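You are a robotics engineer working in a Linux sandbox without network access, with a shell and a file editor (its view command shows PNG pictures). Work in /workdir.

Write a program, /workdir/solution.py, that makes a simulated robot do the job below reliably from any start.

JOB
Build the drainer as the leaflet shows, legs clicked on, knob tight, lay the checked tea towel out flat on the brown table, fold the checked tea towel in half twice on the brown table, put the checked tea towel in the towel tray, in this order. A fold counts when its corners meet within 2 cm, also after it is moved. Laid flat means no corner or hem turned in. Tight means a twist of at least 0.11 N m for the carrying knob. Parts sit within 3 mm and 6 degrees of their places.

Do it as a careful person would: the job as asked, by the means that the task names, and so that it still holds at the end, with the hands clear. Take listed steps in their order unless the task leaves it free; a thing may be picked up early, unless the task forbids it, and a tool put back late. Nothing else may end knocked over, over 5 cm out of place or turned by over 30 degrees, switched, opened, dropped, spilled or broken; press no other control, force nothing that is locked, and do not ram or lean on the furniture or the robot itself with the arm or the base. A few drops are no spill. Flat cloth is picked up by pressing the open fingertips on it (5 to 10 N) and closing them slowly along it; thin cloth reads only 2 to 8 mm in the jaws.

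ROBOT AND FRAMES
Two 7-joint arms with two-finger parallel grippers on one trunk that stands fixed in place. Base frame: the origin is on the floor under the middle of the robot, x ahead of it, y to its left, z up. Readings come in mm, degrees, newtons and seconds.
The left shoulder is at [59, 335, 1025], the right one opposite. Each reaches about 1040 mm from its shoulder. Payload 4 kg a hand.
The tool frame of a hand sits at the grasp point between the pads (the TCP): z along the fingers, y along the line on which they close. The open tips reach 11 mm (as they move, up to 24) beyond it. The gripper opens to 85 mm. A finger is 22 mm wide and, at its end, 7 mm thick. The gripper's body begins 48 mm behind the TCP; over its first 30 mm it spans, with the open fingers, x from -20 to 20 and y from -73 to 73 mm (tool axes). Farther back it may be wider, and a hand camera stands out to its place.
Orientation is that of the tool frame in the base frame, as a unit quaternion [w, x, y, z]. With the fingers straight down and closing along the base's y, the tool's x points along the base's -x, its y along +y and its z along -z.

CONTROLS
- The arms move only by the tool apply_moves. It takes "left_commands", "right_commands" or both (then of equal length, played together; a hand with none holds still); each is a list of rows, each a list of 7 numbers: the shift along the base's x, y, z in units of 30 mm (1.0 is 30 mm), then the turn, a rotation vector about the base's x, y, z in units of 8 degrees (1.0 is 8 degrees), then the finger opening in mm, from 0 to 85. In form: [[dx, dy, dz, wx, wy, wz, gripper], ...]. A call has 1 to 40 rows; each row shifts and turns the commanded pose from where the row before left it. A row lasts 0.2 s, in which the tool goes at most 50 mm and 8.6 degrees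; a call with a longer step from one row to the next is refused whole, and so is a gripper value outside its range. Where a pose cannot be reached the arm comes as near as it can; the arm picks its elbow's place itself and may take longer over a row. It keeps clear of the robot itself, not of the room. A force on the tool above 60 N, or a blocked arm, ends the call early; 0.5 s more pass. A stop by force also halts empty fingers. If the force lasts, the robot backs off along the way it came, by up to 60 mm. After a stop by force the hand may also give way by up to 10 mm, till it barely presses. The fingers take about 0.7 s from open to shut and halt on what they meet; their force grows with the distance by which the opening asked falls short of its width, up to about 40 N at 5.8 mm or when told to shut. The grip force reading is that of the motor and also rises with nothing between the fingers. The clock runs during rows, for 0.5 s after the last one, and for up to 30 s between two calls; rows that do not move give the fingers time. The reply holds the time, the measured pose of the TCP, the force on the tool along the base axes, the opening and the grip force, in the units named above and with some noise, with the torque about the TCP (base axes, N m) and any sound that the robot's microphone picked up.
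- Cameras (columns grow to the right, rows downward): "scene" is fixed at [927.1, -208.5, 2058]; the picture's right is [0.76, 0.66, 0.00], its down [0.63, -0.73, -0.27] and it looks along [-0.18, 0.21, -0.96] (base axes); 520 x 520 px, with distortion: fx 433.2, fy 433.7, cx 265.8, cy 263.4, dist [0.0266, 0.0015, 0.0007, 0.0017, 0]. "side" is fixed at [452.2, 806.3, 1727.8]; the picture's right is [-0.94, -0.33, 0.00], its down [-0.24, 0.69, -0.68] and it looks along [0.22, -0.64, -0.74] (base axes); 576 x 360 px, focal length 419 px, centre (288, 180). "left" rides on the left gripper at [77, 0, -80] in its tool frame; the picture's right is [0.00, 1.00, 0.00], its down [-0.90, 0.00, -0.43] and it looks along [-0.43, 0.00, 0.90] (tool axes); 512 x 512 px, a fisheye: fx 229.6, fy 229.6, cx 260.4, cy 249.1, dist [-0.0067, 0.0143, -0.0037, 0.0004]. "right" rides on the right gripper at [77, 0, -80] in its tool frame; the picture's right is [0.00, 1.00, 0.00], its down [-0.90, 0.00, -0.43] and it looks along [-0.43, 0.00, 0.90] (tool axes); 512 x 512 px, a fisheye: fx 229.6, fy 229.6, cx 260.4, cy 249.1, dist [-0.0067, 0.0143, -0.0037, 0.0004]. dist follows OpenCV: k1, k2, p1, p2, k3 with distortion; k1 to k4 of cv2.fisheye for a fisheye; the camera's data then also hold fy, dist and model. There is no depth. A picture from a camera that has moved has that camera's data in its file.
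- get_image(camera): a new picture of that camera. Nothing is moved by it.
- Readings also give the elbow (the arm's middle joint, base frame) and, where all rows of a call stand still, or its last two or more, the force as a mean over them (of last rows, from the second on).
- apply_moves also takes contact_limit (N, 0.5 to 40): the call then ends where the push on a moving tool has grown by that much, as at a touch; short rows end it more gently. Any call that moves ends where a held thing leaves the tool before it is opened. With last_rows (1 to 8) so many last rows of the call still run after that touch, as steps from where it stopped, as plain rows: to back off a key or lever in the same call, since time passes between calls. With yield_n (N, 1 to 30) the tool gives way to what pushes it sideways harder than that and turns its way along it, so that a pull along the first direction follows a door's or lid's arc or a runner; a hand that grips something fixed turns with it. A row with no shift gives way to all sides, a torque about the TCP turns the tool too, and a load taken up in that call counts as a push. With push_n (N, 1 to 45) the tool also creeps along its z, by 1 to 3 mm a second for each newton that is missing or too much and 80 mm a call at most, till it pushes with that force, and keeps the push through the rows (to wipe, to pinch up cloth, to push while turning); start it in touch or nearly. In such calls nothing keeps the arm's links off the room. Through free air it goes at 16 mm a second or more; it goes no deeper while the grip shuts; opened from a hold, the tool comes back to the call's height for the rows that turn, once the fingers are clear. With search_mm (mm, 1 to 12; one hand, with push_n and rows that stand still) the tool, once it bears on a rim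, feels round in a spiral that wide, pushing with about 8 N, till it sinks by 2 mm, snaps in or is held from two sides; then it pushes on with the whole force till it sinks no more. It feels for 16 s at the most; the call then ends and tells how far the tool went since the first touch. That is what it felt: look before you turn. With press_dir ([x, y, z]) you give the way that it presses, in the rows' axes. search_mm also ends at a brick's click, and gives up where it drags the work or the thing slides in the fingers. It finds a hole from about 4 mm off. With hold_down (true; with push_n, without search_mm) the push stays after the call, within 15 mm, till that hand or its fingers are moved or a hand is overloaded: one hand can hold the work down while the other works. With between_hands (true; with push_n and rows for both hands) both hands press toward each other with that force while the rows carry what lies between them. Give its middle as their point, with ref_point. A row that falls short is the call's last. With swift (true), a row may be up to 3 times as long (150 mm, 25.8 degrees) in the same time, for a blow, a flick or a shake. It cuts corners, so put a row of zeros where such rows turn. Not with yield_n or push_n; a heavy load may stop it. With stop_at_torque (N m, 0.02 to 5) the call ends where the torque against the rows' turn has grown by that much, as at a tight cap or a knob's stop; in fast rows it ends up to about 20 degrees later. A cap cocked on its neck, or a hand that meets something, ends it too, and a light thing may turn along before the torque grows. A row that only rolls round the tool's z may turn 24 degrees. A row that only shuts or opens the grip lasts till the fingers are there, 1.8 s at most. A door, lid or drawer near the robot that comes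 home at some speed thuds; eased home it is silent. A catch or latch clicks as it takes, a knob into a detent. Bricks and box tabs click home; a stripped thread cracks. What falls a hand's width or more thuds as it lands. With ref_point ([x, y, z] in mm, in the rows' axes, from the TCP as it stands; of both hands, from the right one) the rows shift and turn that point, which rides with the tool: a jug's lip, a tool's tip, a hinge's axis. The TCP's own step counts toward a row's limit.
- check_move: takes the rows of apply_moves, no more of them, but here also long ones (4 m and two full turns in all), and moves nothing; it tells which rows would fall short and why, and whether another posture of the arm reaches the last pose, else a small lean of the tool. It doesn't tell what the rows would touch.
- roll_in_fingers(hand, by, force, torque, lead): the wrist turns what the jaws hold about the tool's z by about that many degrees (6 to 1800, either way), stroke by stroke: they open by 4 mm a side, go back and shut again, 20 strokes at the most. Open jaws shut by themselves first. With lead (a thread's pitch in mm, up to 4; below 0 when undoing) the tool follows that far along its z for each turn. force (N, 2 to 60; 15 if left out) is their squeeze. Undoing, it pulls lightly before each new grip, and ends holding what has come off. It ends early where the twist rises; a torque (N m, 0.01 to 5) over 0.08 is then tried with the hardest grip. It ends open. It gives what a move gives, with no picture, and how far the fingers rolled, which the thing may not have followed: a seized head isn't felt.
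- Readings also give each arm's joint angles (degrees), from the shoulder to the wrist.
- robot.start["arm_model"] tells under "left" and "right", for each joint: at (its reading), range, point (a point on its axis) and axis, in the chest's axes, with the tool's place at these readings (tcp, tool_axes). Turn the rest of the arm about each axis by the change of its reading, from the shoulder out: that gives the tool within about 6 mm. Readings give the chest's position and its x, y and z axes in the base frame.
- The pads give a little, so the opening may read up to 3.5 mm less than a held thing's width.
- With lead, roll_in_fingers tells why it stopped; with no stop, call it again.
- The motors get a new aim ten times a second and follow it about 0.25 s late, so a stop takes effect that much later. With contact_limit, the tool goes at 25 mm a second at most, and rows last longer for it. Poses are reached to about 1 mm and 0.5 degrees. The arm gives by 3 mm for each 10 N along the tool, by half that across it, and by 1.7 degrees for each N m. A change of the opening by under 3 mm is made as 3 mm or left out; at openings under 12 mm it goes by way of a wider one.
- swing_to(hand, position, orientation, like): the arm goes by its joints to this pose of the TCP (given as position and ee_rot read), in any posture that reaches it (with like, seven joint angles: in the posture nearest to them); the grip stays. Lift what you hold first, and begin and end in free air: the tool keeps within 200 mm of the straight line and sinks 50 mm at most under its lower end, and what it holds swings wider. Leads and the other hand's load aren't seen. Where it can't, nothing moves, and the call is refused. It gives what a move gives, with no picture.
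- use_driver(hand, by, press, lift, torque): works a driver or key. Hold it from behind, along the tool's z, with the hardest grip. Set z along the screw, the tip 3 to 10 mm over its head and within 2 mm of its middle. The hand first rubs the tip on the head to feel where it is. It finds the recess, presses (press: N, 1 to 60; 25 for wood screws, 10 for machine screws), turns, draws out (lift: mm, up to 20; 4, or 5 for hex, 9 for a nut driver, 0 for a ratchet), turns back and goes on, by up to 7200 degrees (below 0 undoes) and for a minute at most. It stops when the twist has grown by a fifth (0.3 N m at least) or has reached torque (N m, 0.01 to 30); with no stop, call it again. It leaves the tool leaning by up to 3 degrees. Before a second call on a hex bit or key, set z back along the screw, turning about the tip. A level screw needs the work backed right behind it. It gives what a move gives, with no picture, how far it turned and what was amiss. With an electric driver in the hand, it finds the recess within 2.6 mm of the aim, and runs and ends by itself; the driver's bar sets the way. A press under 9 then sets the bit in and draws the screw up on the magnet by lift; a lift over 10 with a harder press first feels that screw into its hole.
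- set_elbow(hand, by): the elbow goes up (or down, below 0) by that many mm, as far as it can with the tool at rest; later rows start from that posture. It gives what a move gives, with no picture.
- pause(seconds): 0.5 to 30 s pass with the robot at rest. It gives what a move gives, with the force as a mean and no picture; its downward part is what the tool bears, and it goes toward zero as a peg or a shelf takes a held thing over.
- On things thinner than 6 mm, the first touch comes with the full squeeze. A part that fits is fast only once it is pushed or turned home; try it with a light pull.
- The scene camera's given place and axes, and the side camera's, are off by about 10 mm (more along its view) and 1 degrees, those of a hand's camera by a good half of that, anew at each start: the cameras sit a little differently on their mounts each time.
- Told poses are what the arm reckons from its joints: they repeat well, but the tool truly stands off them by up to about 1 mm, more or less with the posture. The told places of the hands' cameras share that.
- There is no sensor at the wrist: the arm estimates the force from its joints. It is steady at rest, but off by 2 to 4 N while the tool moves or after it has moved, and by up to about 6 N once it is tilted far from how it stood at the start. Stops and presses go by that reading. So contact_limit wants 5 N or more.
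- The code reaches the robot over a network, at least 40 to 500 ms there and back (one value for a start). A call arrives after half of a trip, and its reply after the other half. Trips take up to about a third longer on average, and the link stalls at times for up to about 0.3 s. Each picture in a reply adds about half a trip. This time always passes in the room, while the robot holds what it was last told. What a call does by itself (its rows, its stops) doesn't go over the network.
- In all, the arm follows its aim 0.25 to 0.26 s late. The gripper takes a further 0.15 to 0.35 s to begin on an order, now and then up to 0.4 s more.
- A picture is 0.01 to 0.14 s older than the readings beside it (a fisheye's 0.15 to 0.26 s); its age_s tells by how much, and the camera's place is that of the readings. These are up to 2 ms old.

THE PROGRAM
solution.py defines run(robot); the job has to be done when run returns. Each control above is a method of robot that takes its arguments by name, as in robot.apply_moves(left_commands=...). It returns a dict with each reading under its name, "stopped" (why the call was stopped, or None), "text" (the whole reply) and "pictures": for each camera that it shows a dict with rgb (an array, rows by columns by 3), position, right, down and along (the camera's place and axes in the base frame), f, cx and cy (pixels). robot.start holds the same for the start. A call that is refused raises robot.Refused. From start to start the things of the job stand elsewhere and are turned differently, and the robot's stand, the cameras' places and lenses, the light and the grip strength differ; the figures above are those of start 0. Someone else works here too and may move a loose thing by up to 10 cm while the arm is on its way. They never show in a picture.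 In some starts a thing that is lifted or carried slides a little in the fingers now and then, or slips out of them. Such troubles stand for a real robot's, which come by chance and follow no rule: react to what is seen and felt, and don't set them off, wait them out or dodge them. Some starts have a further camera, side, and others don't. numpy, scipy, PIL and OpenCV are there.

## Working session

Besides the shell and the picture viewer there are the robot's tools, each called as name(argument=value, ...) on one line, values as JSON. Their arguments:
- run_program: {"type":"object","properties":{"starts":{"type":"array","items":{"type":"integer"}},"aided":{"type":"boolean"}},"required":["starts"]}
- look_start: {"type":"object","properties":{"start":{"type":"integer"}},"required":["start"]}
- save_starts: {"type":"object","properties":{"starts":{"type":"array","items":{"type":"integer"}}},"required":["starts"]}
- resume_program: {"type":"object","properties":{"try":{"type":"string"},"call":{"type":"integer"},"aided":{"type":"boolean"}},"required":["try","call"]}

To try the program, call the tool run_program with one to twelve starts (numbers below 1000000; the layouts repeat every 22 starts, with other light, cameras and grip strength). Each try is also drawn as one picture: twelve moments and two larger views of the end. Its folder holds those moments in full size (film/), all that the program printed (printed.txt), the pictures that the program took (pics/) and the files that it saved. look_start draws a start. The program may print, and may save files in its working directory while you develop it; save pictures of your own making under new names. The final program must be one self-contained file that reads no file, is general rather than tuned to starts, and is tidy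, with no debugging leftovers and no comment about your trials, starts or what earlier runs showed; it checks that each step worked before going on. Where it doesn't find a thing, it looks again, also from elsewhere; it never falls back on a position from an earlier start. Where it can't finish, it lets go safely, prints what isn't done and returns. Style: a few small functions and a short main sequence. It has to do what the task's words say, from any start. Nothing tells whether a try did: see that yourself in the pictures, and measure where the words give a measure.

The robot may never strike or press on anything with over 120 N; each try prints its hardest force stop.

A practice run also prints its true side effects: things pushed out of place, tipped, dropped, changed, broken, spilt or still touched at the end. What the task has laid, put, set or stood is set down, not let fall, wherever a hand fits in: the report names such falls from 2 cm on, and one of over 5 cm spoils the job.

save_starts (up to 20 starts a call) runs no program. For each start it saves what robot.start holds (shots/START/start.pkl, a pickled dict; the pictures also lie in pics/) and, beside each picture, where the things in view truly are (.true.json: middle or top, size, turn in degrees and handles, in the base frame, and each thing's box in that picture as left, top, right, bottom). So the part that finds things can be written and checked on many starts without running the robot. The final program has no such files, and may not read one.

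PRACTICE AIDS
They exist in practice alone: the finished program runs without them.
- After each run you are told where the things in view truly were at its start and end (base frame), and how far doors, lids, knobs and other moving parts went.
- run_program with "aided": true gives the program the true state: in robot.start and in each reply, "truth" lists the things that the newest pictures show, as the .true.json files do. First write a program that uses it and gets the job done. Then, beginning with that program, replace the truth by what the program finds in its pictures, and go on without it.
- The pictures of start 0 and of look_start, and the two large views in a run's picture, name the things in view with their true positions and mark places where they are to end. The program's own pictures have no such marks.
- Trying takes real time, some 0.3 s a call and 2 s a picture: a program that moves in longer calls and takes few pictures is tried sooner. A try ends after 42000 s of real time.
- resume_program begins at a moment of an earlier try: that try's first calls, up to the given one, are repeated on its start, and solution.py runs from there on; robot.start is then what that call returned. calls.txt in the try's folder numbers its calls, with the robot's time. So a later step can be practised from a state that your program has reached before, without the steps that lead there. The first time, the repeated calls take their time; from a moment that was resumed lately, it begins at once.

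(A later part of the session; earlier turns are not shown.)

```bash
cd /workdir && wc -l src/*.py dev/*.py && cat src/a_head.py src/b_motion.py
```

```text
    26 src/a_head.py
   138 src/b_motion.py
    53 src/c_camera.py
   177 src/d_sight.py
   351 src/e_parts.py
   444 src/f_cloth.py
    27 src/z_main.py
    45 dev/base0.py
    53 dev/cam.py
    43 dev/clear.py
    73 dev/cloth0.py
    36 dev/ctrace.py
    55 dev/dbg.py
    10 dev/dtrace.py
   105 dev/exp1.py
   156 dev/exp2.py
   141 dev/exp3.py
     8 dev/exp4.py
    14 dev/exp5.py
    15 dev/exp6.py
    15 dev/exp7.py
    31 dev/exp8.py
    29 dev/fake.py
    11 dev/mont.py
    55 dev/trace.py
  2111 total
from collections import namedtuple

import cv2
import numpy as np
from scipy import ndimage, optimize
from scipy.spatial.transform import Rotation

HANDS = ("left", "right")
SIDE = {"left": 1, "right": -1}
SHOULDER = {hand: np.array([59.0, 335.0 * SIDE[hand], 1025.0]) for hand in HANDS}
FINGERS_DOWN = Rotation.from_quat([0, 1, 0, 0])
DOWN = [0, 0, -1]
TIP = 24.0            # from the TCP to the shut fingertips
HAND_LENGTH = 333.5   # from the wrist to the shut fingertips
REACH = 710.0         # from the shoulder to the wrist
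TABLE = 740.0
OVER_CUPS = TABLE + 110
OVER_KNOB = TABLE + 175


class Unfinished(Exception):
    """A step cannot be done."""


class Lost(Exception):
    """A part is not where it should be: it has left the fingers, or none is standing."""


# ---------------------------------------------------------------- motion
# A pose holds the place of the shut fingertips, the hand's yaw, and its lean:
# a level vector that points where the fingers point, as long as the angle.

def unit(degrees):
    return np.array([np.cos(np.radians(degrees)), np.sin(np.radians(degrees))])


def bearing(v):
    return np.degrees(np.arctan2(v[1], v[0]))


def wrap(degrees, period=360.0):
    return (degrees + period / 2) % period - period / 2


def leaning(lean):
    return Rotation.from_rotvec([lean[1], -lean[0], 0], degrees=True)


def turn_of(pose):
    return leaning(pose[4:6]) * Rotation.from_euler("z", pose[3], degrees=True) * FINGERS_DOWN


def tip_loss(width):
    """How much shorter the fingers are at this opening."""
    return np.interp(width, [16, 34, 52, 85], [0, 1, 3.7, 13])


def shifted(pose, x=0.0, y=0.0, z=0.0):
    return pose + np.array([x, y, z, 0, 0, 0])


def raised(pose, z):
    return shifted(pose, z=max(0.0, z - pose[2]))


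def reach_needed(hand, pose):
    return np.linalg.norm(pose[:3] - turn_of(pose).apply([0, 0, HAND_LENGTH]) - SHOULDER[hand])


def in_reach(hand, pose, towards=None):
    """The pose, leaning on `towards` (or away from the shoulder) as far as it takes to reach it."""
    way = np.r_[0, 0, 0, 0, unit(bearing(pose[:2] - SHOULDER[hand][:2]) if towards is None else towards)]
    while reach_needed(hand, pose) > REACH and np.linalg.norm(pose[4:]) < 80:
        pose = pose + way
    return pose


def pose_of(hand, xy, z, heading=0.0, lean=(0.0, 0.0), towards=None):
    """A pose in reach with the hand's camera on the side of `heading`."""
    return in_reach(hand, np.array([xy[0], xy[1], z, heading + 180 * SIDE[hand], *lean], float), towards)


class Arms:
    """Plays paths of poses on the two arms and keeps the newest readings."""

    def __init__(self, robot):
        self.robot = robot
        self.carried = None   # the width of the part in the left hand
        self.opening = {h: float(np.clip(robot.start[h + "_width"], 0, 85)) for h in HANDS}
        self.aim = {h: np.zeros(6) for h in HANDS}
        self.mount = {h: np.zeros(6) for h in HANDS}
        for hand in HANDS:
            forearm = np.array(robot.start[hand + "_position"][:2]) - robot.start[hand + "_elbow"][:2]
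            self.aim[hand][3] = bearing(forearm) + SIDE[hand] * (180 - robot.start[hand + "_joint angles"][6])
        self.take(robot.start)

    def pose(self, hand):
        w, x, y, z = self.reply[hand + "_ee_rot"]
        turn = Rotation.from_quat([x, y, z, w])
        along = turn.apply([0, 0, 1])
        lean = unit(bearing(along)) * np.degrees(np.arccos(np.clip(-along[2], -1, 1)))
        yaw = bearing((leaning(lean).inv() * turn).apply([-1, 0, 0]))
        yaw = self.aim[hand][3] + wrap(yaw - self.aim[hand][3])
        return np.array([*(self.reply[hand + "_position"] + TIP * along), yaw, *lean])

    def width(self, hand):
        return self.reply[hand + "_width"]

    def heard(self, sound):
        return any(line.startswith("heard") and sound in line for line in self.reply["text"].splitlines())

    def take(self, reply, exact=False):
        """Note a reply. After a plain move the aim is only nudged towards the noisy reading."""
        self.reply = reply
        for hand in HANDS:
            error = self.pose(hand) - self.aim[hand]
            self.aim[hand] += error * (0.3 if exact and np.abs(error).max() < 2.5 else 1.0)

    def row(self, hand, pose, opening):
        before, after = turn_of(self.aim[hand]), turn_of(pose)
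        shift = pose[:3] - self.aim[hand][:3] - after.apply([0, 0, TIP]) + before.apply([0, 0, TIP])
        turn = (after * before.inv()).as_rotvec(degrees=True)
        self.aim[hand], self.opening[hand] = np.array(pose, float), opening
        shift, turn = shift / max(1, np.linalg.norm(shift) / 49), turn / max(1, np.linalg.norm(turn) / 8.5)
        return [*map(float, shift / 30), *map(float, turn / 8), float(opening)]

    def play(self, tracks, **options):
        """Play one pose and opening per row for each hand; False if that was cut short."""
        for first in range(0, len(next(iter(tracks.values()))), 40):
            yaws = {hand: self.aim[hand][3] for hand in tracks}
            commands = {hand + "_commands": [self.row(hand, *step) for step in track[first:first + 40]]
                        for hand, track in tracks.items()}
            reply = self.robot.apply_moves(**commands, **options)
            for hand in tracks if reply["stopped"] else ():
                self.aim[hand][3] = (self.aim[hand][3] + yaws[hand]) / 2
            self.take(reply, exact=not reply["stopped"] and "push_n" not in options)
            if self.carried and abs(self.width("left") - self.carried) > 4:
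                self.carried = None
                raise Lost
            if reply["stopped"] or "out of reach" in reply["text"]:
                return False
        return True

    def move(self, paths, opening=None, step=45.0, turn=8.0, **options):
        """Move each hand in `paths` through its poses, the hands keeping pace with each other."""
        paths = {h: [self.aim[h], *np.atleast_2d(p)] for h, p in paths.items()}
        tracks = {h: [] for h in paths}
        for k in range(1, len(next(iter(paths.values())))):
            spans = [p[k] - p[k - 1] for p in paths.values()]
            rows = max(max(np.linalg.norm(s[:3]) / step, np.linalg.norm(s[3:]) / turn) for s in spans)
            shares = np.linspace(0, 1, max(1, int(np.ceil(rows))) + 1)[1:]
            for (hand, path), span in zip(paths.items(), spans):
                width = self.opening[hand] if opening is None else opening
                tracks[hand] += [(path[k - 1] + s * span, width) for s in shares]
        return self.play(tracks, **options)

    def fingers(self, hands, openings, **options):
        """Stand still while the fingers go through these openings, one per row."""
        return self.play({h: [(self.aim[h].copy(), w) for w in openings] for h in hands}, **options)

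    def picture(self, hand):
        self.robot.pause(seconds=0.5)
        pic = remounted(self.robot.get_image(camera=hand)["pictures"][hand], self.mount[hand])
        return dict(pic, **tints(pic))
```

```bash
cd /workdir && cat src/f_cloth.py
```

```text
# ---------------------------------------------------------------- seeing the towel
# A cover marks the spots of the table's plan that the towel lies on.

TOWEL = np.array([512.0, 369.0])
PLAN = grid((440, -600), (1100, 600), TABLE, 2)
SPOTS = PLAN[..., :2]
TABLE_EDGE = Slab("table's edge", "wood", lambda eye: pieces(np.linspace((0, 150, 0), (0, -150, 0), 21)), *[None] * 4)
Layout = namedtuple("Layout", "edge lane free tray")


def lay_of_the_land(arms, drainer):
    """The table's near edge, the middle of the lane between tray and drainer, where a hand has room, and the tray."""
    park(arms, "left")
    tray = calibrate(arms, "right", TRAY)
    right = placed(tray, [(x, TRAY.size[1] / 2, 0) for x in np.array([-0.5, 0.5]) * TRAY.size[0]])[:, 1].max()
    left = placed(drainer, np.array(PEGS) * 82 / 68)[:, 1].min()
    lane = min((left + right) / 2, right + 300)
    for y in (0, -60, 60):
        arms.move({"right": view_pose("right", lane + y)})
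        edge, share = fit(arms.picture("right"), TABLE_EDGE, [500, lane + y, TABLE, 0, 0, 0], [0], (14, 5, 2))
        if share > 0.4:
            free = beside(drainer, PLAN, 68) & (np.abs(outside(tray, PLAN)) > 30)
            return Layout(edge[0], lane, free & (SPOTS[..., 0] > edge[0] + 12) & (SPOTS[..., 0] < 895), tray)
    raise Unfinished("the table's edge is not to be found")


def outside(tray, points):
    """How far points lie outside the tray's rim."""
    return (np.abs((points - tray[:3]) @ stance(tray))[..., :2] - np.divide(TRAY.size, 2)).max(-1)


def view_pose(hand, y, x=555.0):
    return pose_of(hand, (x, y), TABLE + 256, 0, (10, 0))


def overhead(arms, hand):
    return in_reach(hand, raised(arms.aim[hand], OVER_KNOB + 10))


def park(arms, hand):
    arms.move({hand: [overhead(arms, hand), view_pose(hand, 400 * SIDE[hand], 520)]}, 85)


def survey(arms, views, height=2):
    """The towel's cover; `views` gives the y from which each hand looks."""
    for x in (555, 680, 500):
        arms.move({h: [overhead(arms, h), view_pose(h, y, x)] for h, y in views.items()}, 85)
        pics = [arms.picture(hand) for hand in views]
        first = SPOTS[..., 1] > np.mean(list(views.values()))
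        red, white = (np.where(first, *(sample(p, p[tint], PLAN + [0, 0, height]) for p in (pics[0], pics[-1]))) > 0.45
                      for tint in ("red", "white"))
        body = cv2.morphologyEx(cv2.morphologyEx(np.uint8(red), cv2.MORPH_OPEN, disc(1)), cv2.MORPH_CLOSE, disc(7))
        body = cv2.morphologyEx(body | white & cv2.dilate(body, disc(4)), cv2.MORPH_CLOSE, disc(3))
        labels = ndimage.label(ndimage.binary_fill_holes(body))[0]
        sizes = np.bincount(labels.ravel(), minlength=2)[1:]
        if sizes.max() > 1500:
            return labels == 1 + sizes.argmax()
    raise Unfinished("the towel is not to be found")


def survey_lane(arms, layout):
    return survey(arms, {hand: layout.lane + 150 * SIDE[hand] for hand in HANDS})


def heading_of(cover):
    """The bearing across the cover's longer side."""
    _, sides, angle = cv2.minAreaRect(SPOTS[cover].astype(np.float32))
    return wrap(angle + 90 * (sides[0] > sides[1]), 180)


def corners_of(cover, heading):
    """Far left, near left, near right and far right, as seen along `heading`."""
    points = SPOTS[cover]
    return np.array([points[np.argmax(points @ unit(heading + turn))] for turn in (45, 135, -135, -45)])


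def share_of(cover, size):
    return 4 * cover.sum() / np.prod(size)


def bluntness(cover):
    """The largest share of a disc round a corner that the towel covers: about 0.3 if no corner is turned in."""
    return max(cover[np.linalg.norm(SPOTS - corner, axis=-1) < 28].mean() for corner in corners_of(cover, heading_of(cover)))


def is_rectangle(cover, size, slack):
    """Whether the cover is a full rectangle with sharp corners and sides within `slack` of this size."""
    corners = corners_of(cover, heading_of(cover))
    excess = np.linalg.norm(corners - np.roll(corners, 1, axis=0), axis=1) - np.tile(size, 2)
    full = share_of(cover, size) > 1 - slack / size[1]
    return np.abs(excess).max() < slack and full and bluntness(cover) < 0.33 + slack / 600


# ---------------------------------------------------------------- handling cloth

def on_table(hand, xy, heading, lean=0.0):
    """The pose, leaning no more than it has to, in which the shut fingertips touch the table."""
    pose = pose_of(hand, xy, TABLE, heading, lean * unit(heading), heading)
    return shifted(pose, z=11 * np.sin(np.radians(np.linalg.norm(pose[4:]))))


def touch_down(arms, poses, opening):
    poses = {hand: shifted(pose, z=3 - tip_loss(opening)) for hand, pose in poses.items()}
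    arms.move({h: [raised(arms.aim[h], TABLE + 60), shifted(p, z=70), shifted(p, z=22)] for h, p in poses.items()}, opening)
    arms.move(poses, step=5, contact_limit=8)


def lift(arms, hands, height=70):
    arms.move({hand: [shifted(arms.aim[hand], z=15), shifted(arms.aim[hand], z=height)] for hand in hands}, step=30)


def let_go(arms, hands, opening):
    arms.fingers(hands, [opening])
    lift(arms, hands)


def gripping(arms):
    return [hand for hand in HANDS if arms.opening[hand] == 0 and arms.width(hand) > 0.25]


def tighten(arms):
    """Fingers that have halted on the cloth with little force are told anew to shut."""
    for _ in range(2):
        slack = [hand for hand in gripping(arms) if arms.reply[hand + "_finger_force"] < 20]
        if slack:
            arms.fingers(slack, [3.2, 0])


def gather(arms, poses, opening, force):
    """Press the open fingertips on the cloth, shut them slowly along it and lift a little."""
    touch_down(arms, poses, opening)
    closing = np.linspace(opening, 0, 4 + int(opening / 12))
    arms.fingers(poses, [opening] * 2 + [*closing, 0], push_n=force, press_dir=DOWN)
    arms.move({hand: shifted(arms.aim[hand], z=20) for hand in poses}, step=10)
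    tighten(arms)


def pinch(arms, poses, middle, opening):
    """Take hold of one layer; a hand that misses or takes a wad tries again, wider and nearer the middle."""
    for wider, thickest in ((0, 3.8), (8, 4.6), (16, 30)):
        gather(arms, {h: shifted(p, *(wider * unit(bearing(middle - p[:2])))) for h, p in poses.items()}, opening + wider, 8)
        poses = {hand: pose for hand, pose in poses.items() if not 0.25 < arms.width(hand) < thickest}
        if not poses:
            return True
        arms.move({hand: shifted(arms.aim[hand], z=-15) for hand in poses})
        let_go(arms, poses, opening + wider + 8)
    return False


def press_and_slide(arms, starts, ends, opening=85):
    """Move the cloth, with all its layers, under the open fingertips."""
    touch_down(arms, starts, opening)
    spans = {hand: (ends[hand] - starts[hand]) * [1, 1, 0, 1, 0, 0] for hand in starts}
    rows = 4 + int(max(np.abs(span * [1, 1, 0, 2, 0, 0]).max() for span in spans.values()) / 7)
    shares = [0, 0, 0, *np.linspace(0, 1, rows), 1]
    arms.play({hand: [(arms.aim[hand] + share * span, opening) for share in shares] for hand, span in spans.items()},
              push_n=10, press_dir=DOWN)
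    lift(arms, starts)


def string_out(arms, layout):
    """Put the towel back in the lane with whichever hand still has it."""
    holding = gripping(arms)
    if len(holding) == 2:
        arms.fingers(["left"], [40])
    for hand in holding[-1:]:
        park(arms, HANDS[hand == "left"])
        start = arms.aim[hand][0] - layout.edge, (arms.aim[hand][1] - layout.lane) * SIDE[hand], 400, 15
        way = [start, (start[0], -40, 400, 15), (290, -60, 400, 40), (250, 170, 15, 12)]
        arms.move({hand: [pose_of(hand, (layout.edge + x, layout.lane + y * SIDE[hand]), TABLE + z, 0, (lean, 0))
                          for x, y, z, lean in way]}, step=30)
        let_go(arms, [hand], 40)


def carry_between(arms, layout, headings, way, width):
    """Take the towel, `width` between the hands, along rows of x from the table's edge, height and lean."""
    paths = {h: [pose_of(h, (layout.edge + x, layout.lane + SIDE[h] * width / 2), TABLE + z, headings[h], (lean, 0))
                 for x, z, lean in way] for h in HANDS}
    arms.move(paths, step=30)
    tighten(arms)
    return len(gripping(arms)) == 2


def apart(arms):
    return np.linalg.norm(arms.aim["left"][:2] - arms.aim["right"][:2])


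def spread(arms, width, **options):
    arms.move({hand: shifted(arms.aim[hand], y=SIDE[hand] * (width - apart(arms)) / 2) for hand in HANDS}, **options)
    return apart(arms)


def stretch(arms, least):
    """Draw the hands apart until the cloth is taut, which a second pull confirms; gives the width to hold it at."""
    spread(arms, max(least, apart(arms) + 12), step=12)
    width = spread(arms, TOWEL[0], step=5, contact_limit=5)
    while width < TOWEL[0] - 100 and spread(arms, TOWEL[0], step=5, contact_limit=5) > width + 12:
        width = apart(arms)
    return width - 6


# ---------------------------------------------------------------- laying the towel out

def best_spot(hand, cover, layout, merit, heading, margin=11):
    """The spot of most merit where both fingertips, closing across `heading`, are well on the cloth."""
    depth, across = 2 * ndimage.distance_transform_edt(cover), 10 * unit(heading + 90)
    fits = np.minimum(*(ndimage.shift(depth, s * across, order=1) for s in (1, -1))) >= margin
    fits &= layout.free & (np.linalg.norm(SPOTS - SHOULDER[hand][:2], axis=-1) < 890)
    if not fits.any():
        raise Unfinished("the towel lies where it cannot be pinched")
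    return SPOTS[fits][np.argmax(merit[fits])]


def facing(hand, xy, wanted):
    """The heading nearest to the wanted one in which the hand reaches a spot without leaning far."""
    outward = bearing(xy - SHOULDER[hand][:2])
    return next((h for h in np.linspace(wanted, outward, 10) if np.hypot(*on_table(hand, xy, h)[4:]) < 35), outward)


def take_hold(arms, cover, poses, opening):
    """Pinch with both hands, one after the other where they would be in each other's way."""
    middle, distance = SPOTS[cover].mean(0), np.linalg.norm(poses["left"][:2] - poses["right"][:2])
    if distance > 220:
        return pinch(arms, poses, middle, opening)
    if not pinch(arms, {"left": poses["left"]}, middle, 32):
        return False
    arms.move({"left": arms.aim["left"] + [0, max(10, 135 - distance), 0, 0, 0, -28 * (distance < 170)]})
    return pinch(arms, {"right": poses["right"]}, middle, opening)


def open_heap(arms, layout, cover):
    """Take a heap by its left tip and by the hem at its middle, untwist what is between and lay it down."""
    heading = heading_of(cover)
    along, depth = SPOTS @ unit(heading + 90), SPOTS @ unit(heading)
    middle = (along[cover].min() + along[cover].max()) / 2
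    tip = best_spot("left", cover, layout, along - depth, heading - 15, 7)
    hem = best_spot("right", cover, layout, -depth - 3 * np.abs(along - middle), heading, 8)
    poses = {"left": on_table("left", tip, heading - 15, 20), "right": on_table("right", hem, heading + 45, 12)}
    return take_hold(arms, cover, poses, 36) and draw_over_table(arms, layout, {"left": 0, "right": 135}, -1, 320)


def lay_by_hem(arms, layout, cover, ahead, side):
    """Take the two corners that are far (side 1) or near (side -1) as seen along `ahead`, and lay the towel down."""
    poses, headings = {}, {}
    for hand in HANDS:
        merit = SPOTS @ (SIDE[hand] * unit(ahead + 90) + side * unit(ahead))
        heading = facing(hand, best_spot(hand, cover, layout, merit, ahead), ahead)
        poses[hand] = on_table(hand, best_spot(hand, cover, layout, merit, heading), heading, 12)
        headings[hand] = heading - ahead
    return take_hold(arms, cover, poses, 32) and draw_over_table(arms, layout, headings, side, apart(arms))


def draw_over_table(arms, layout, headings, side, span):
    """Hang the towel up taut and lay it down, the held hem leading: away over the table's edge, or towards the robot."""
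    arms.move({hand: shifted(arms.aim[hand], y=SIDE[hand] * 30 * (apart(arms) < 170), z=60) for hand in HANDS})
    if not carry_between(arms, layout, headings, [(140, 410, 20) if side > 0 else (260, 410, 35)], np.clip(span - 25, 185, 300)):
        return False
    width = stretch(arms, span - 30)
    hang, *way = ([(-45, 410, 10), (-45, 300, 10), (0, 210, 10), (220, 70, 15), (345, 20, 24), (378, 8, 24)] if side > 0
                  else [(400, 430, 55), (380, 380, 52), (360, 340, 48), (100, 90, 25), (5, 14, 20)])
    if len(gripping(arms)) < 2 or not carry_between(arms, layout, headings, [hang], width):
        return False
    arms.fingers(HANDS, [0] * 2)
    if not carry_between(arms, layout, headings, way, width):
        return False
    if side > 0:
        arms.fingers(HANDS, [0] * 2, push_n=7, press_dir=DOWN)
        arms.play({h: [(shifted(arms.aim[h], y=SIDE[h] * 20 * share), 44 * share) for share in (0.2, 0.4, 0.6, 0.8, 1, 1)]
                   for h in HANDS}, push_n=7, press_dir=DOWN)
    let_go(arms, HANDS, 44 if side > 0 else 30)
    return True


def fetch(arms, layout, cover):
    """Pinch, with the nearer hand, a towel that has come to lie outside the lane."""
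    middle = SPOTS[cover].mean(0)
    hand = HANDS[int(middle[1] < layout.lane)]
    heading = bearing(middle - SHOULDER[hand][:2])
    spot = best_spot(hand, cover, layout, -np.linalg.norm(SPOTS - middle, axis=-1), heading)
    park(arms, HANDS[hand == "left"])
    pinch(arms, {hand: shifted(on_table(hand, spot, heading), z=5)}, middle, 40)


def lay_flat(arms, layout, untouched):
    """Lay the towel by its near and its far hem in turn, now and then by a side hem, until it is flat; gives its cover."""
    side = -1
    for attempt in range(18):
        cover = survey_lane(arms, layout)
        heading, stray = heading_of(cover), np.mean(layout.free[cover] & (outside(layout.tray, PLAN[cover]) > 0)) < 0.55
        if is_rectangle(cover, TOWEL, min(22, 11 + attempt)) and abs(heading) < 30 and SPOTS[cover][:, 0].min() > layout.edge - 8:
            return cover
        if abs(heading) > 45 or attempt % 6 == 5:
            side, heading = 1, wrap(heading, 90) - 90
        if untouched and attempt == 0 and side < 0 and share_of(cover, TOWEL) < 0.24:
            laid = open_heap(arms, layout, cover)
        else:
            laid = fetch(arms, layout, cover) if stray else lay_by_hem(arms, layout, cover, heading, side)
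        if laid:
            side = -side
        else:
            string_out(arms, layout)
    raise Unfinished("the towel does not come to lie flat")


# ---------------------------------------------------------------- folding the towel

def fold_lengthwise(arms, layout, cover):
    """Lift the flat towel by the ends of its long middle line and draw it back over the table's edge."""
    far_left, near_left, near_right, far_right = corners_of(cover, heading_of(cover))
    ends = {"left": (far_left + near_left) / 2, "right": (far_right + near_right) / 2}
    middle = (ends["left"] + ends["right"]) / 2
    inward = {hand: bearing(middle - end) for hand, end in ends.items()}
    poses = {hand: on_table(hand, ends[hand] + 13 * unit(inward[hand]), inward[hand]) for hand in HANDS}
    way = [(180, 110, 0), (120, 220, 0), (-40, 220, 0), (-40, 90, 0), (20, 45, 0), (190, 20, 0), (205, 10, 0)]
    if pinch(arms, poses, middle, 36) and carry_between(arms, layout, {h: -90 * SIDE[h] for h in HANDS}, way, apart(arms)):
        let_go(arms, HANDS, 16)
    string_out(arms, layout)


def middle_line(cover):
    """The near and the far end of the line that halves a strip, and that line's bearing."""
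    corners = corners_of(cover, heading_of(cover))
    heading = bearing(corners[0] + corners[1] - corners[2] - corners[3]) - 90
    middle = corners.mean(0) + 2 * unit(heading + 90)
    offsets = SPOTS[cover] - middle
    depths = offsets[np.abs(offsets @ unit(heading + 90)) < 8] @ unit(heading)
    return *(middle + depth * unit(heading) for depth in (depths.min(), depths.max())), heading


def lift_strip(arms, layout, cover):
    """Crease both layers of the strip at its folded edge, then take it by its middle; False if a layer stays behind."""
    near, far, heading = middle_line(cover)
    arms.move({"left": view_pose("left", layout.lane + 290)})
    for xy, opening in ((far - 22 * unit(heading), 50), ((near + far) / 2, 76)):
        if gripping(arms):
            arms.move({"right": shifted(arms.aim["right"], z=-12)})
            arms.fingers(["right"], [20])
        gather(arms, {"right": on_table("right", xy, heading)}, opening, 12)
    arms.move({"right": raised(arms.aim["right"], TABLE + 110)}, step=20)
    tighten(arms)
    left_end = (SPOTS[survey(arms, {"left": layout.lane + 290})] - near) @ unit(heading + 90)
    return gripping(arms) and left_end.max() < 170


def smooth_strip(arms):
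    """Put a lifted strip back and stroke it out to its length."""
    pose = arms.aim["right"].copy()
    arms.move({"right": shifted(pose, z=TABLE + 25 - pose[2])}, step=20)
    let_go(arms, ["right"], 40)
    starts, ends = ({h: on_table(h, pose[:2] + [0, y * SIDE[h]], -90 * SIDE[h]) for h in HANDS} for y in (115, 235))
    press_and_slide(arms, starts, ends, 70)


def fold_across(arms, layout):
    """Hang the lifted strip up, turn it a quarter round and draw it back over the table's edge."""
    way = [pose_of("right", (layout.edge + x, layout.lane - 40), TABLE + z, 90, towards=0)
           for x, z in ((-40, 280), (-40, 130), (30, 60), (225, 25), (245, 13))]
    arms.move({"right": [shifted(raised(arms.aim["right"], TABLE + 280), x=-25), way[0]]}, step=30, turn=6)
    arms.fingers(["right"], [0] * 2)
    arms.move({"right": way[1:]}, step=25)
    arms.fingers(["right"], [22])
    arms.move({"right": [shifted(way[-1], z=18), shifted(way[-1], x=40, z=26) + [0, 0, 0, 0, 7, 0]]}, step=15)


def fold_twice(arms, layout, cover, slack):
    """Fold the flat towel in half twice; False if a fold does not come out even."""
    fold_lengthwise(arms, layout, cover)
    for _ in range(3):
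        cover = survey_lane(arms, layout)
        if not is_rectangle(cover, TOWEL / [1, 2], slack):
            break
        if lift_strip(arms, layout, cover):
            fold_across(arms, layout)
            return is_rectangle(survey(arms, {"right": layout.lane - 40}, 6), TOWEL / 2, slack)
        smooth_strip(arms)
    return False


# ---------------------------------------------------------------- putting the towel away

HOLD = dict(at=(-99, -71), skew=35, turn=-35, lean=25, hang=280)


def shove(arms, view, goal, heading, slack, height):
    """Slide and turn the folded towel until its middle is at `goal` and its length along `heading`; gives its cover."""
    for left in range(4, -1, -1):
        cover = survey(arms, {"right": view}, height)
        turn = wrap(heading - heading_of(cover) - 90, 180)
        middle = corners_of(cover, heading - turn).mean(0)
        if not left or np.all(np.abs([*(middle - goal), turn]) < slack):
            return cover
        start, end = (on_table("right", xy, share * turn) for xy, share in ((middle, -0.5), (goal, 0.5)))
        press_and_slide(arms, {"right": shifted(start, z=height)}, {"right": end})


def grip_overhang(arms, layout, y, heading):
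    """Take the part of the towel that juts over the table's edge by its faces."""
    slant = np.radians(75)

    def pose(opening, back=0, up=0):
        ahead = tip_loss(opening) * np.sin(slant) + opening / 2 * np.cos(slant) - back
        xy = (layout.edge - 4 - 11 * unit(heading)[1], y) + ahead * unit(heading)
        return pose_of("right", xy, TABLE + 4 + up, heading + 90, np.degrees(slant) * unit(heading))

    arms.move({"right": [pose(85, 30, 120), pose(85, 85), pose(85, 40, -5), pose(85, 0, -5)]}, 85)
    arms.play({"right": [(pose(opening), opening) for opening in (70, 55, 40, 25, 10, 0, 0)]})
    tighten(arms)


def put_in_tray(arms, layout):
    """Clamp the folded towel where its four corners lie, hang it over the tray and lay it in."""
    at, skew, turn, lean, hang = (HOLD[key] for key in ("at", "skew", "turn", "lean", "hang"))
    park(arms, "left")
    tray = locate(arms, "right", TRAY, layout.tray, OVER_KNOB + 60, 45.0)
    offset = placed(np.r_[0, 0, 0, turn, 0, 0], [*at, 0])[:2]
    grip = np.array([layout.edge - 4 - 11 * unit(turn + skew)[1], -70 + 4.5 * (turn + skew)])
    cover = shove(arms, -20, grip - offset, turn, (7, 20, 5), 6)
    y = corners_of(cover, turn)[2][1] + (offset - placed(np.r_[0, 0, 0, turn, 0, 0], [*(-TOWEL / 4), 0])[:2])[1]
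    grip_overhang(arms, layout, y, turn + skew)
    heading, goal = tray[3] + skew, placed(tray, [*at, 0])[:2]
    way = [pose_of("right", (x, y), TABLE + z, h + 90, slant * unit(h))
           for x, y, z, slant, h in ((520, y, 60, 68, turn + skew), (600, y, 210, 45, turn + skew), (700, -150, hang + 90, 40, skew))]
    way += [pose_of("right", goal + s * unit(heading), TABLE + z, heading + 90, slant * unit(heading))
            for s, z, slant in ((hang + 5, hang + 90, lean), (hang + 5, hang + 30, lean), (hang - 45, hang - 30, lean),
                                (45, 55, min(30, lean)), (-3, 18, 24))]
    arms.move({"right": way[:4]}, step=30)
    arms.fingers(["right"], [0] * 2)
    if not gripping(arms):
        return False
    arms.move({"right": way[4:]}, step=25)
    let_go(arms, ["right"], 26)
    cover = shove(arms, tray[1], tray[:2], tray[3], (20, 18, 6), 10)
    return outside(tray, PLAN[cover]).max() < 5


def finish_towel(arms, drainer):
    layout = lay_of_the_land(arms, drainer)
    for attempt in range(4):
        cover = lay_flat(arms, layout, attempt == 0)
        if fold_twice(arms, layout, cover, 17 + 2 * attempt) and put_in_tray(arms, layout):
            return
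    raise Unfinished("the towel does not come to lie evenly folded in the tray")
```

```bash
cd /workdir && cat src/c_camera.py src/d_sight.py src/z_main.py
```

```text
# ---------------------------------------------------------------- cameras

def project(pic, points):
    """Pixels (column, row) of points in the base frame, in a hand's fisheye picture."""
    local = (np.asarray(points, float) - pic["position"]) @ np.array([pic["right"], pic["down"], pic["along"]]).T
    radius = np.linalg.norm(local[..., :2], axis=-1, keepdims=True) + 1e-9
    angle = np.arctan2(radius, local[..., 2:])
    scale = angle * np.polyval([*pic["dist"][::-1], 1], angle ** 2) / radius
    return local[..., :2] * scale * [pic["f"], pic["fy"]] + [pic["cx"], pic["cy"]]


def remounted(pic, mount):
    """The picture with its camera shifted and turned in its own axes."""
    axes = np.array([pic["right"], pic["down"], pic["along"]])
    right, down, along = Rotation.from_rotvec(mount[3:], degrees=True).as_matrix().T @ axes
    return dict(pic, position=pic["position"] + mount[:3] @ axes, right=right, down=down, along=along)


def read(image, pixels):
    return ndimage.map_coordinates(image, [pixels[..., 1], pixels[..., 0]], order=1, cval=np.nan)


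def sample(pic, image, points):
    return read(image, project(pic, points))


def grid(low, high, z, grain):
    x, y = np.meshgrid(np.arange(low[0], high[0], grain), np.arange(low[1], high[1], grain), indexing="ij")
    return np.stack([x, y, np.full(x.shape, float(z))], -1)


def disc(radius):
    return cv2.getStructuringElement(cv2.MORPH_ELLIPSE, (2 * int(radius) + 1,) * 2)


def tints(pic):
    """Images that are about 1 on things of a colour and 0 on the table's wood; nan where the gripper may be."""
    rgb = cv2.GaussianBlur(pic["rgb"].astype(np.float32), (0, 0), 0.5) + 4
    warm, yellow = np.moveaxis(np.log(rgb[..., :2] / rgb[..., 1:]), -1, 0)
    wood = (abs(warm - 0.35) < 0.17) & (abs(yellow - 0.27) < 0.15) & (rgb[..., 0] > 60)
    r, g, b = np.moveaxis(rgb / np.median(rgb[wood], axis=0), -1, 0)
    green = np.clip(np.log(g / r) * 2 - 0.9, 0, 1) * (b < 1.35 * g)
    no_cup = 1 - cv2.dilate(cv2.morphologyEx(green, cv2.MORPH_CLOSE, disc(4)), disc(1))
    images = {"green": green, "light": (b - 1) / 1.5, "blue": np.minimum(1, np.log(b / g) / 0.7), "wood": 1 + np.log(r / b) / 0.6,
              "yellow": np.clip(np.log(g / b) / 0.35, 0, 1) * np.clip(2 * g - 1, 0, 1),
              "pale": np.clip(np.log(b / r) / 0.35, 0, 1) * np.clip(2 * b - 2, 0, 1) * (1 - green),
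              "dark": np.clip(0.6 - 0.92 * r + 0.32 * b + 0.9 * np.log(b / r), 0, 1) * no_cup,
              "red": np.log(r / g) - np.maximum(0, np.log(g / b)), "white": (g - 1) / 1.3 * (r > 1.1)}
    rows, columns = np.indices(r.shape) - np.reshape([pic["cy"], pic["cx"]], (2, 1, 1))
    hidden = (np.hypot(rows, columns) > 1.08 * pic["f"]) | (rows > 0.16 * pic["f"])
    return {name: np.where(hidden, np.nan, image) for name, image in images.items()}


# ---------------------------------------------------------------- outlines
# A thing's place is laid out like a hand's pose. An outline takes the eye's
# position in the thing's frame and gives short directed pieces of its edge.

def stance(place):
    return (leaning(place[4:6]) * Rotation.from_euler("z", place[3], degrees=True)).as_matrix()


def placed(place, points):
    return place[:3] + np.asarray(points, float) @ stance(place).T


def pieces(line):
    return np.stack([line[:-1], line[1:]], 1)


def rectangle(size):
    """The top edges of a slab, but for those whose side face is in view."""
    def outline(eye):
        found = []
        for k in range(4):
            out, half, length = unit(90 * k), size[k % 2] / 2, size[1 - k % 2] / 2 - 6
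            if eye[:2] @ out < half - 3:
                line = out * half + np.outer(np.linspace(-length, length, 21), unit(90 * k + 90))
                found.append(pieces(np.c_[line, np.zeros(21)]))
        return np.concatenate(found)
    return outline


def round_thing(bottom, top, bottom_radius, top_radius):
    def outline(eye):
        away = bearing(-eye)
        overhang = (top_radius - bottom_radius) * (eye[2] - top) / (top - bottom)
        graze = np.degrees(np.arccos(-min(1, (top_radius + overhang) / (np.linalg.norm(eye[:2]) + 1e-9))))
        far = np.c_[top_radius * unit(away + np.linspace(-graze, graze, 15)).T, np.full(15, top)]
        near = np.c_[bottom_radius * unit(away + np.linspace(graze, 360 - graze, 6)).T, np.full(6, bottom)]
        sides = [np.linspace(far[-1], near[0], 7), near, np.linspace(near[-1], far[0], 7)]
        return np.concatenate([pieces(line) for line in [far, *sides[:3 * int(graze < 140)]]])
    return outline


def across(pic, edge):
    """The middle and the outward direction, in the picture, of each piece of an edge."""
    ends = project(pic, edge)
    along = ends[..., 1, :] - ends[..., 0, :]
    return ends.mean(-2), along[..., ::-1] * [-1, 1] / (np.linalg.norm(along, axis=-1, keepdims=True) + 1e-9)


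def find_edge(pic, image, edge, reach):
    """Where `image` falls most steeply within `reach` pixels of each piece; no direction where it doesn't."""
    middle, outward = across(pic, edge)
    steps = np.arange(-reach - 3, reach + 3.1, 0.25)
    profile = read(image, middle[:, None] + steps[:, None] * outward[:, None])
    fall = -ndimage.gaussian_filter1d(np.nan_to_num(profile), 3.2, axis=1, order=1)[:, 12:-12]
    seen = np.isfinite(profile).all(1) & (fall.max(1) > 0.012)
    return middle + steps[12 + fall.argmax(1), None] * outward, outward * seen[:, None]


def sighting(pic, thing, place, reach):
    """The pieces of a thing's outline, where the picture has them and which way they face."""
    edge = thing.outline((pic["position"] - place[:3]) @ stance(place))
    return edge, *find_edge(pic, pic[thing.tint], placed(place, edge), reach)


def misses(pic, place, edge, target, outward, bloom):
    return ((project(pic, placed(place, edge)).mean(1) - target) * outward).sum(1) + bloom * outward.any(1)


def fit(pic, thing, place, free, reaches):
    """Adjust the `free` numbers of a place to a picture; also gives the share of the outline that agrees."""
    place, change = np.array(place, float), np.eye(6)[free]
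    for reach in reaches:
        seen = sighting(pic, thing, place, reach)
        result = optimize.least_squares(
            lambda x: np.r_[misses(pic, place + x[1:] @ change, *seen, x[0]), 1.5 * x[0], 0.03 * x[1:]],
            np.zeros(len(free) + 1), loss="cauchy", f_scale=max(0.7, reach / 4))
        place += result.x[1:] @ change
    agreed = seen[2].any(1) & (np.abs(result.fun[:len(seen[0])]) < 1.2)
    return place, agreed.sum() / max(1, len(agreed))


def fit_mount(pics, thing, place):
    """How a camera sits on its hand, from several pictures of one thing; also its place and the share that agrees."""
    x, change = np.zeros(10), np.eye(6)[[0, 1, 3]]
    for reach in (14, 9, 5, 3, 2):
        seen = [sighting(remounted(pic, x[:6]), thing, place + x[6:9] @ change, reach) for pic in pics]

        def all_misses(x):
            found = [misses(remounted(p, x[:6]), place + x[6:9] @ change, *s, x[9]) for p, s in zip(pics, seen)]
            return np.concatenate([*found, x[:6] * [0.04, 0.04, 0.04, 0.4, 0.4, 0.4], x[9:]])

        result = optimize.least_squares(all_misses, x, loss="soft_l1", f_scale=reach / 6)
        x = result.x
    agreed = np.concatenate([s[2].any(1) for s in seen]) & (np.abs(result.fun[:-7]) < 1.2)
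    return x[:6], place + x[6:9] @ change, agreed.mean()


# ---------------------------------------------------------------- things

Part = namedtuple("Part", "name tint outline radius height grip contrast profile")
Slab = namedtuple("Slab", "name tint outline size top mask solid")
LEG = Part("leg", "dark", round_thing(0, 56, 8, 8), 8, 66, 36, 0.3, ((55, 56), (8, 4)))
KNOB = Part("knob", "dark", round_thing(50, 66, 14, 14), 14, 66, 47, 0.42, ((10, 11, 49, 50), (10.5, 6.5, 6.5, 14)))
RING = Part("ring", "yellow", round_thing(0, 9, 17, 17), 17, 9, 1, 0.45, None)
CUP = Part("cup", "green", round_thing(0, 98, 23.3, 26), 26, 98, 78, 0.45, ((0, 98), (22.8, 26.5)))
BOSS = Part("plate", None, None, 11, 20, 10, None, None)
BASE = Slab("base", "light", rectangle((164, 164)), (164, 164), TABLE + 16, "pale", 0.6)
PLATE = Slab("plate", "light", rectangle((160, 160)), (160, 160), TABLE + 6, "pale", -0.6)
SEATED_PLATE = PLATE._replace(top=TABLE + 78, solid=0)
TRAY = Slab("tray", "blue", rectangle((310, 240)), (310, 240), TABLE + 30, "blue", 0)


def contrast(pic, part, spot):
    middle, outward = across(pic, spot + part.outline(pic["position"] - spot))
    gap = 1.6 + part.radius / 16
    steps = np.clip(read(pic[part.tint], middle + np.array([-gap, gap])[:, None, None] * outward), 0, 1)
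    return np.nansum(steps[0] - steps[1]) / max(np.isfinite(steps).all(0).sum(), 0.8 * len(middle))


def standing(pic):
    """The parts that a picture shows standing on the table, each with its place."""
    found, claimed = [], np.zeros(pic["dark"].shape, np.uint8)
    for part in (CUP, KNOB, LEG, RING):
        spots = grid((505, -300), (885, 575), TABLE, 1.5 + part.radius / 8).reshape(-1, 3)
        spots = spots[np.linalg.norm(spots[:, :2] - pic["position"][:2], axis=1) < 270]
        rim = np.c_[0.8 * part.radius * unit(np.arange(0, 360, 60)).T, np.full(6, 0.9 * part.height)]
        near = ndimage.maximum_filter(np.nan_to_num(pic[part.tint]), 4)
        spots = spots[np.sum(sample(pic, near, spots[:, None] + rim) > 0.45, axis=1) > 4]
        for score, *spot in sorted(((contrast(pic, part, spot), *spot) for spot in spots), reverse=True):
            if score > part.contrast and not sample(pic, claimed, spot + rim.mean(0)[None])[0]:
                found.append((part, fit(pic, part, [*spot, 0, 0, 0], [0, 1], (3, 2))[0]))
                hull = cv2.convexHull(np.int32(project(pic, spot + np.r_[rim * [1.5, 1.5, 1.1], rim * [1, 1, 0]])))
                cv2.fillConvexPoly(claimed, hull, 1)
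    return found


def scan(pic, tint, z, reach, grain, yaws, kernel):
    """The score and the place of the best match, on a level plane, of a kernel made from offsets along and across."""
    offsets = grid((-60, -60), (61, 61), 0, 1)[..., :2] * grain
    points = grid(pic["position"][:2] - reach - 60 * grain, pic["position"][:2] + reach + 60 * grain, z, grain)
    near = (np.linalg.norm(points[..., :2] - pic["position"][:2], axis=-1) < reach) & (points[..., 0] < 880)
    image = np.float32(np.nan_to_num(np.clip(sample(pic, pic[tint], points), 0, 1) - 0.5))
    matches = []
    for yaw in yaws:
        weights = np.float32(kernel(offsets @ unit(yaw), offsets @ unit(yaw + 90)))
        scores = cv2.filter2D(image, -1, weights) * near
        matches.append((scores.max(), *points.reshape(-1, 3)[scores.argmax()], yaw, 0, 0))
    score, *place = max(matches)
    return score, np.array(place)


def averaging(mask):
    return mask / mask.sum()


def lying(pic, slab):
    """The rough place of a rectangular thing in a picture, or None."""
    def kernel(x, y):
        beyond = np.maximum(abs(x) - slab.size[0] / 2, abs(y) - slab.size[1] / 2)
        holes = np.hypot(abs(x) - 34, abs(y) - 34) < 20
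        return averaging(abs(beyond + 9) < 5) - averaging(abs(beyond - 9) < 5) + slab.solid * averaging(holes)

    yaws = np.arange(-45, 45, 2) if slab.size[0] == slab.size[1] else np.arange(-90, 90, 3)
    score, place = scan(pic, slab.mask, slab.top, 260, max(slab.size) / 70, yaws, kernel)
    return place if score - abs(slab.solid) / 2 > 0.58 else None


def fallen(pic, part, reach):
    """The middle of a part on its side and the bearing of its top, or None."""
    def kernel(x, y):
        beyond = np.maximum(abs(x) - part.height / 2, abs(y) - np.interp(x + part.height / 2, *part.profile))
        return averaging(abs(beyond + 3.5) < 3) - averaging(abs(beyond - 4) < 3)

    score, place = scan(pic, part.tint, TABLE + part.radius, reach, 1.2, np.arange(0, 360, 5), kernel)
    return place if score > 0.38 else None


# ---------------------------------------------------------------- the job

def clear_hands(arms):
    """Set down what a hand still holds, open both and take them out of the way."""
    arms.carried = None
    for hand in HANDS:
        if arms.opening[hand] == 0 and arms.width(hand) > 0.25:
            pose = arms.aim[hand]
            arms.move({hand: np.r_[max(pose[0], 560), pose[1], TABLE + 10, pose[3:]]}, contact_limit=7)
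            arms.fingers([hand], [min(85, arms.width(hand) + 16)])
        arms.move({hand: overhead(arms, hand)})
        park(arms, hand)


def run(robot):
    arms = Arms(robot)
    to_do = ["build the drainer", "lay the towel flat, fold it twice and put it in the tray"]
    try:
        drainer = build_drainer(arms)
        to_do.pop(0)
        finish_towel(arms, drainer)
        to_do.pop(0)
    except (Unfinished, robot.Refused) as trouble:
        print(f"Stopped, as {trouble}. Not done: {'; '.join(to_do)}.")
    clear_hands(arms)
```

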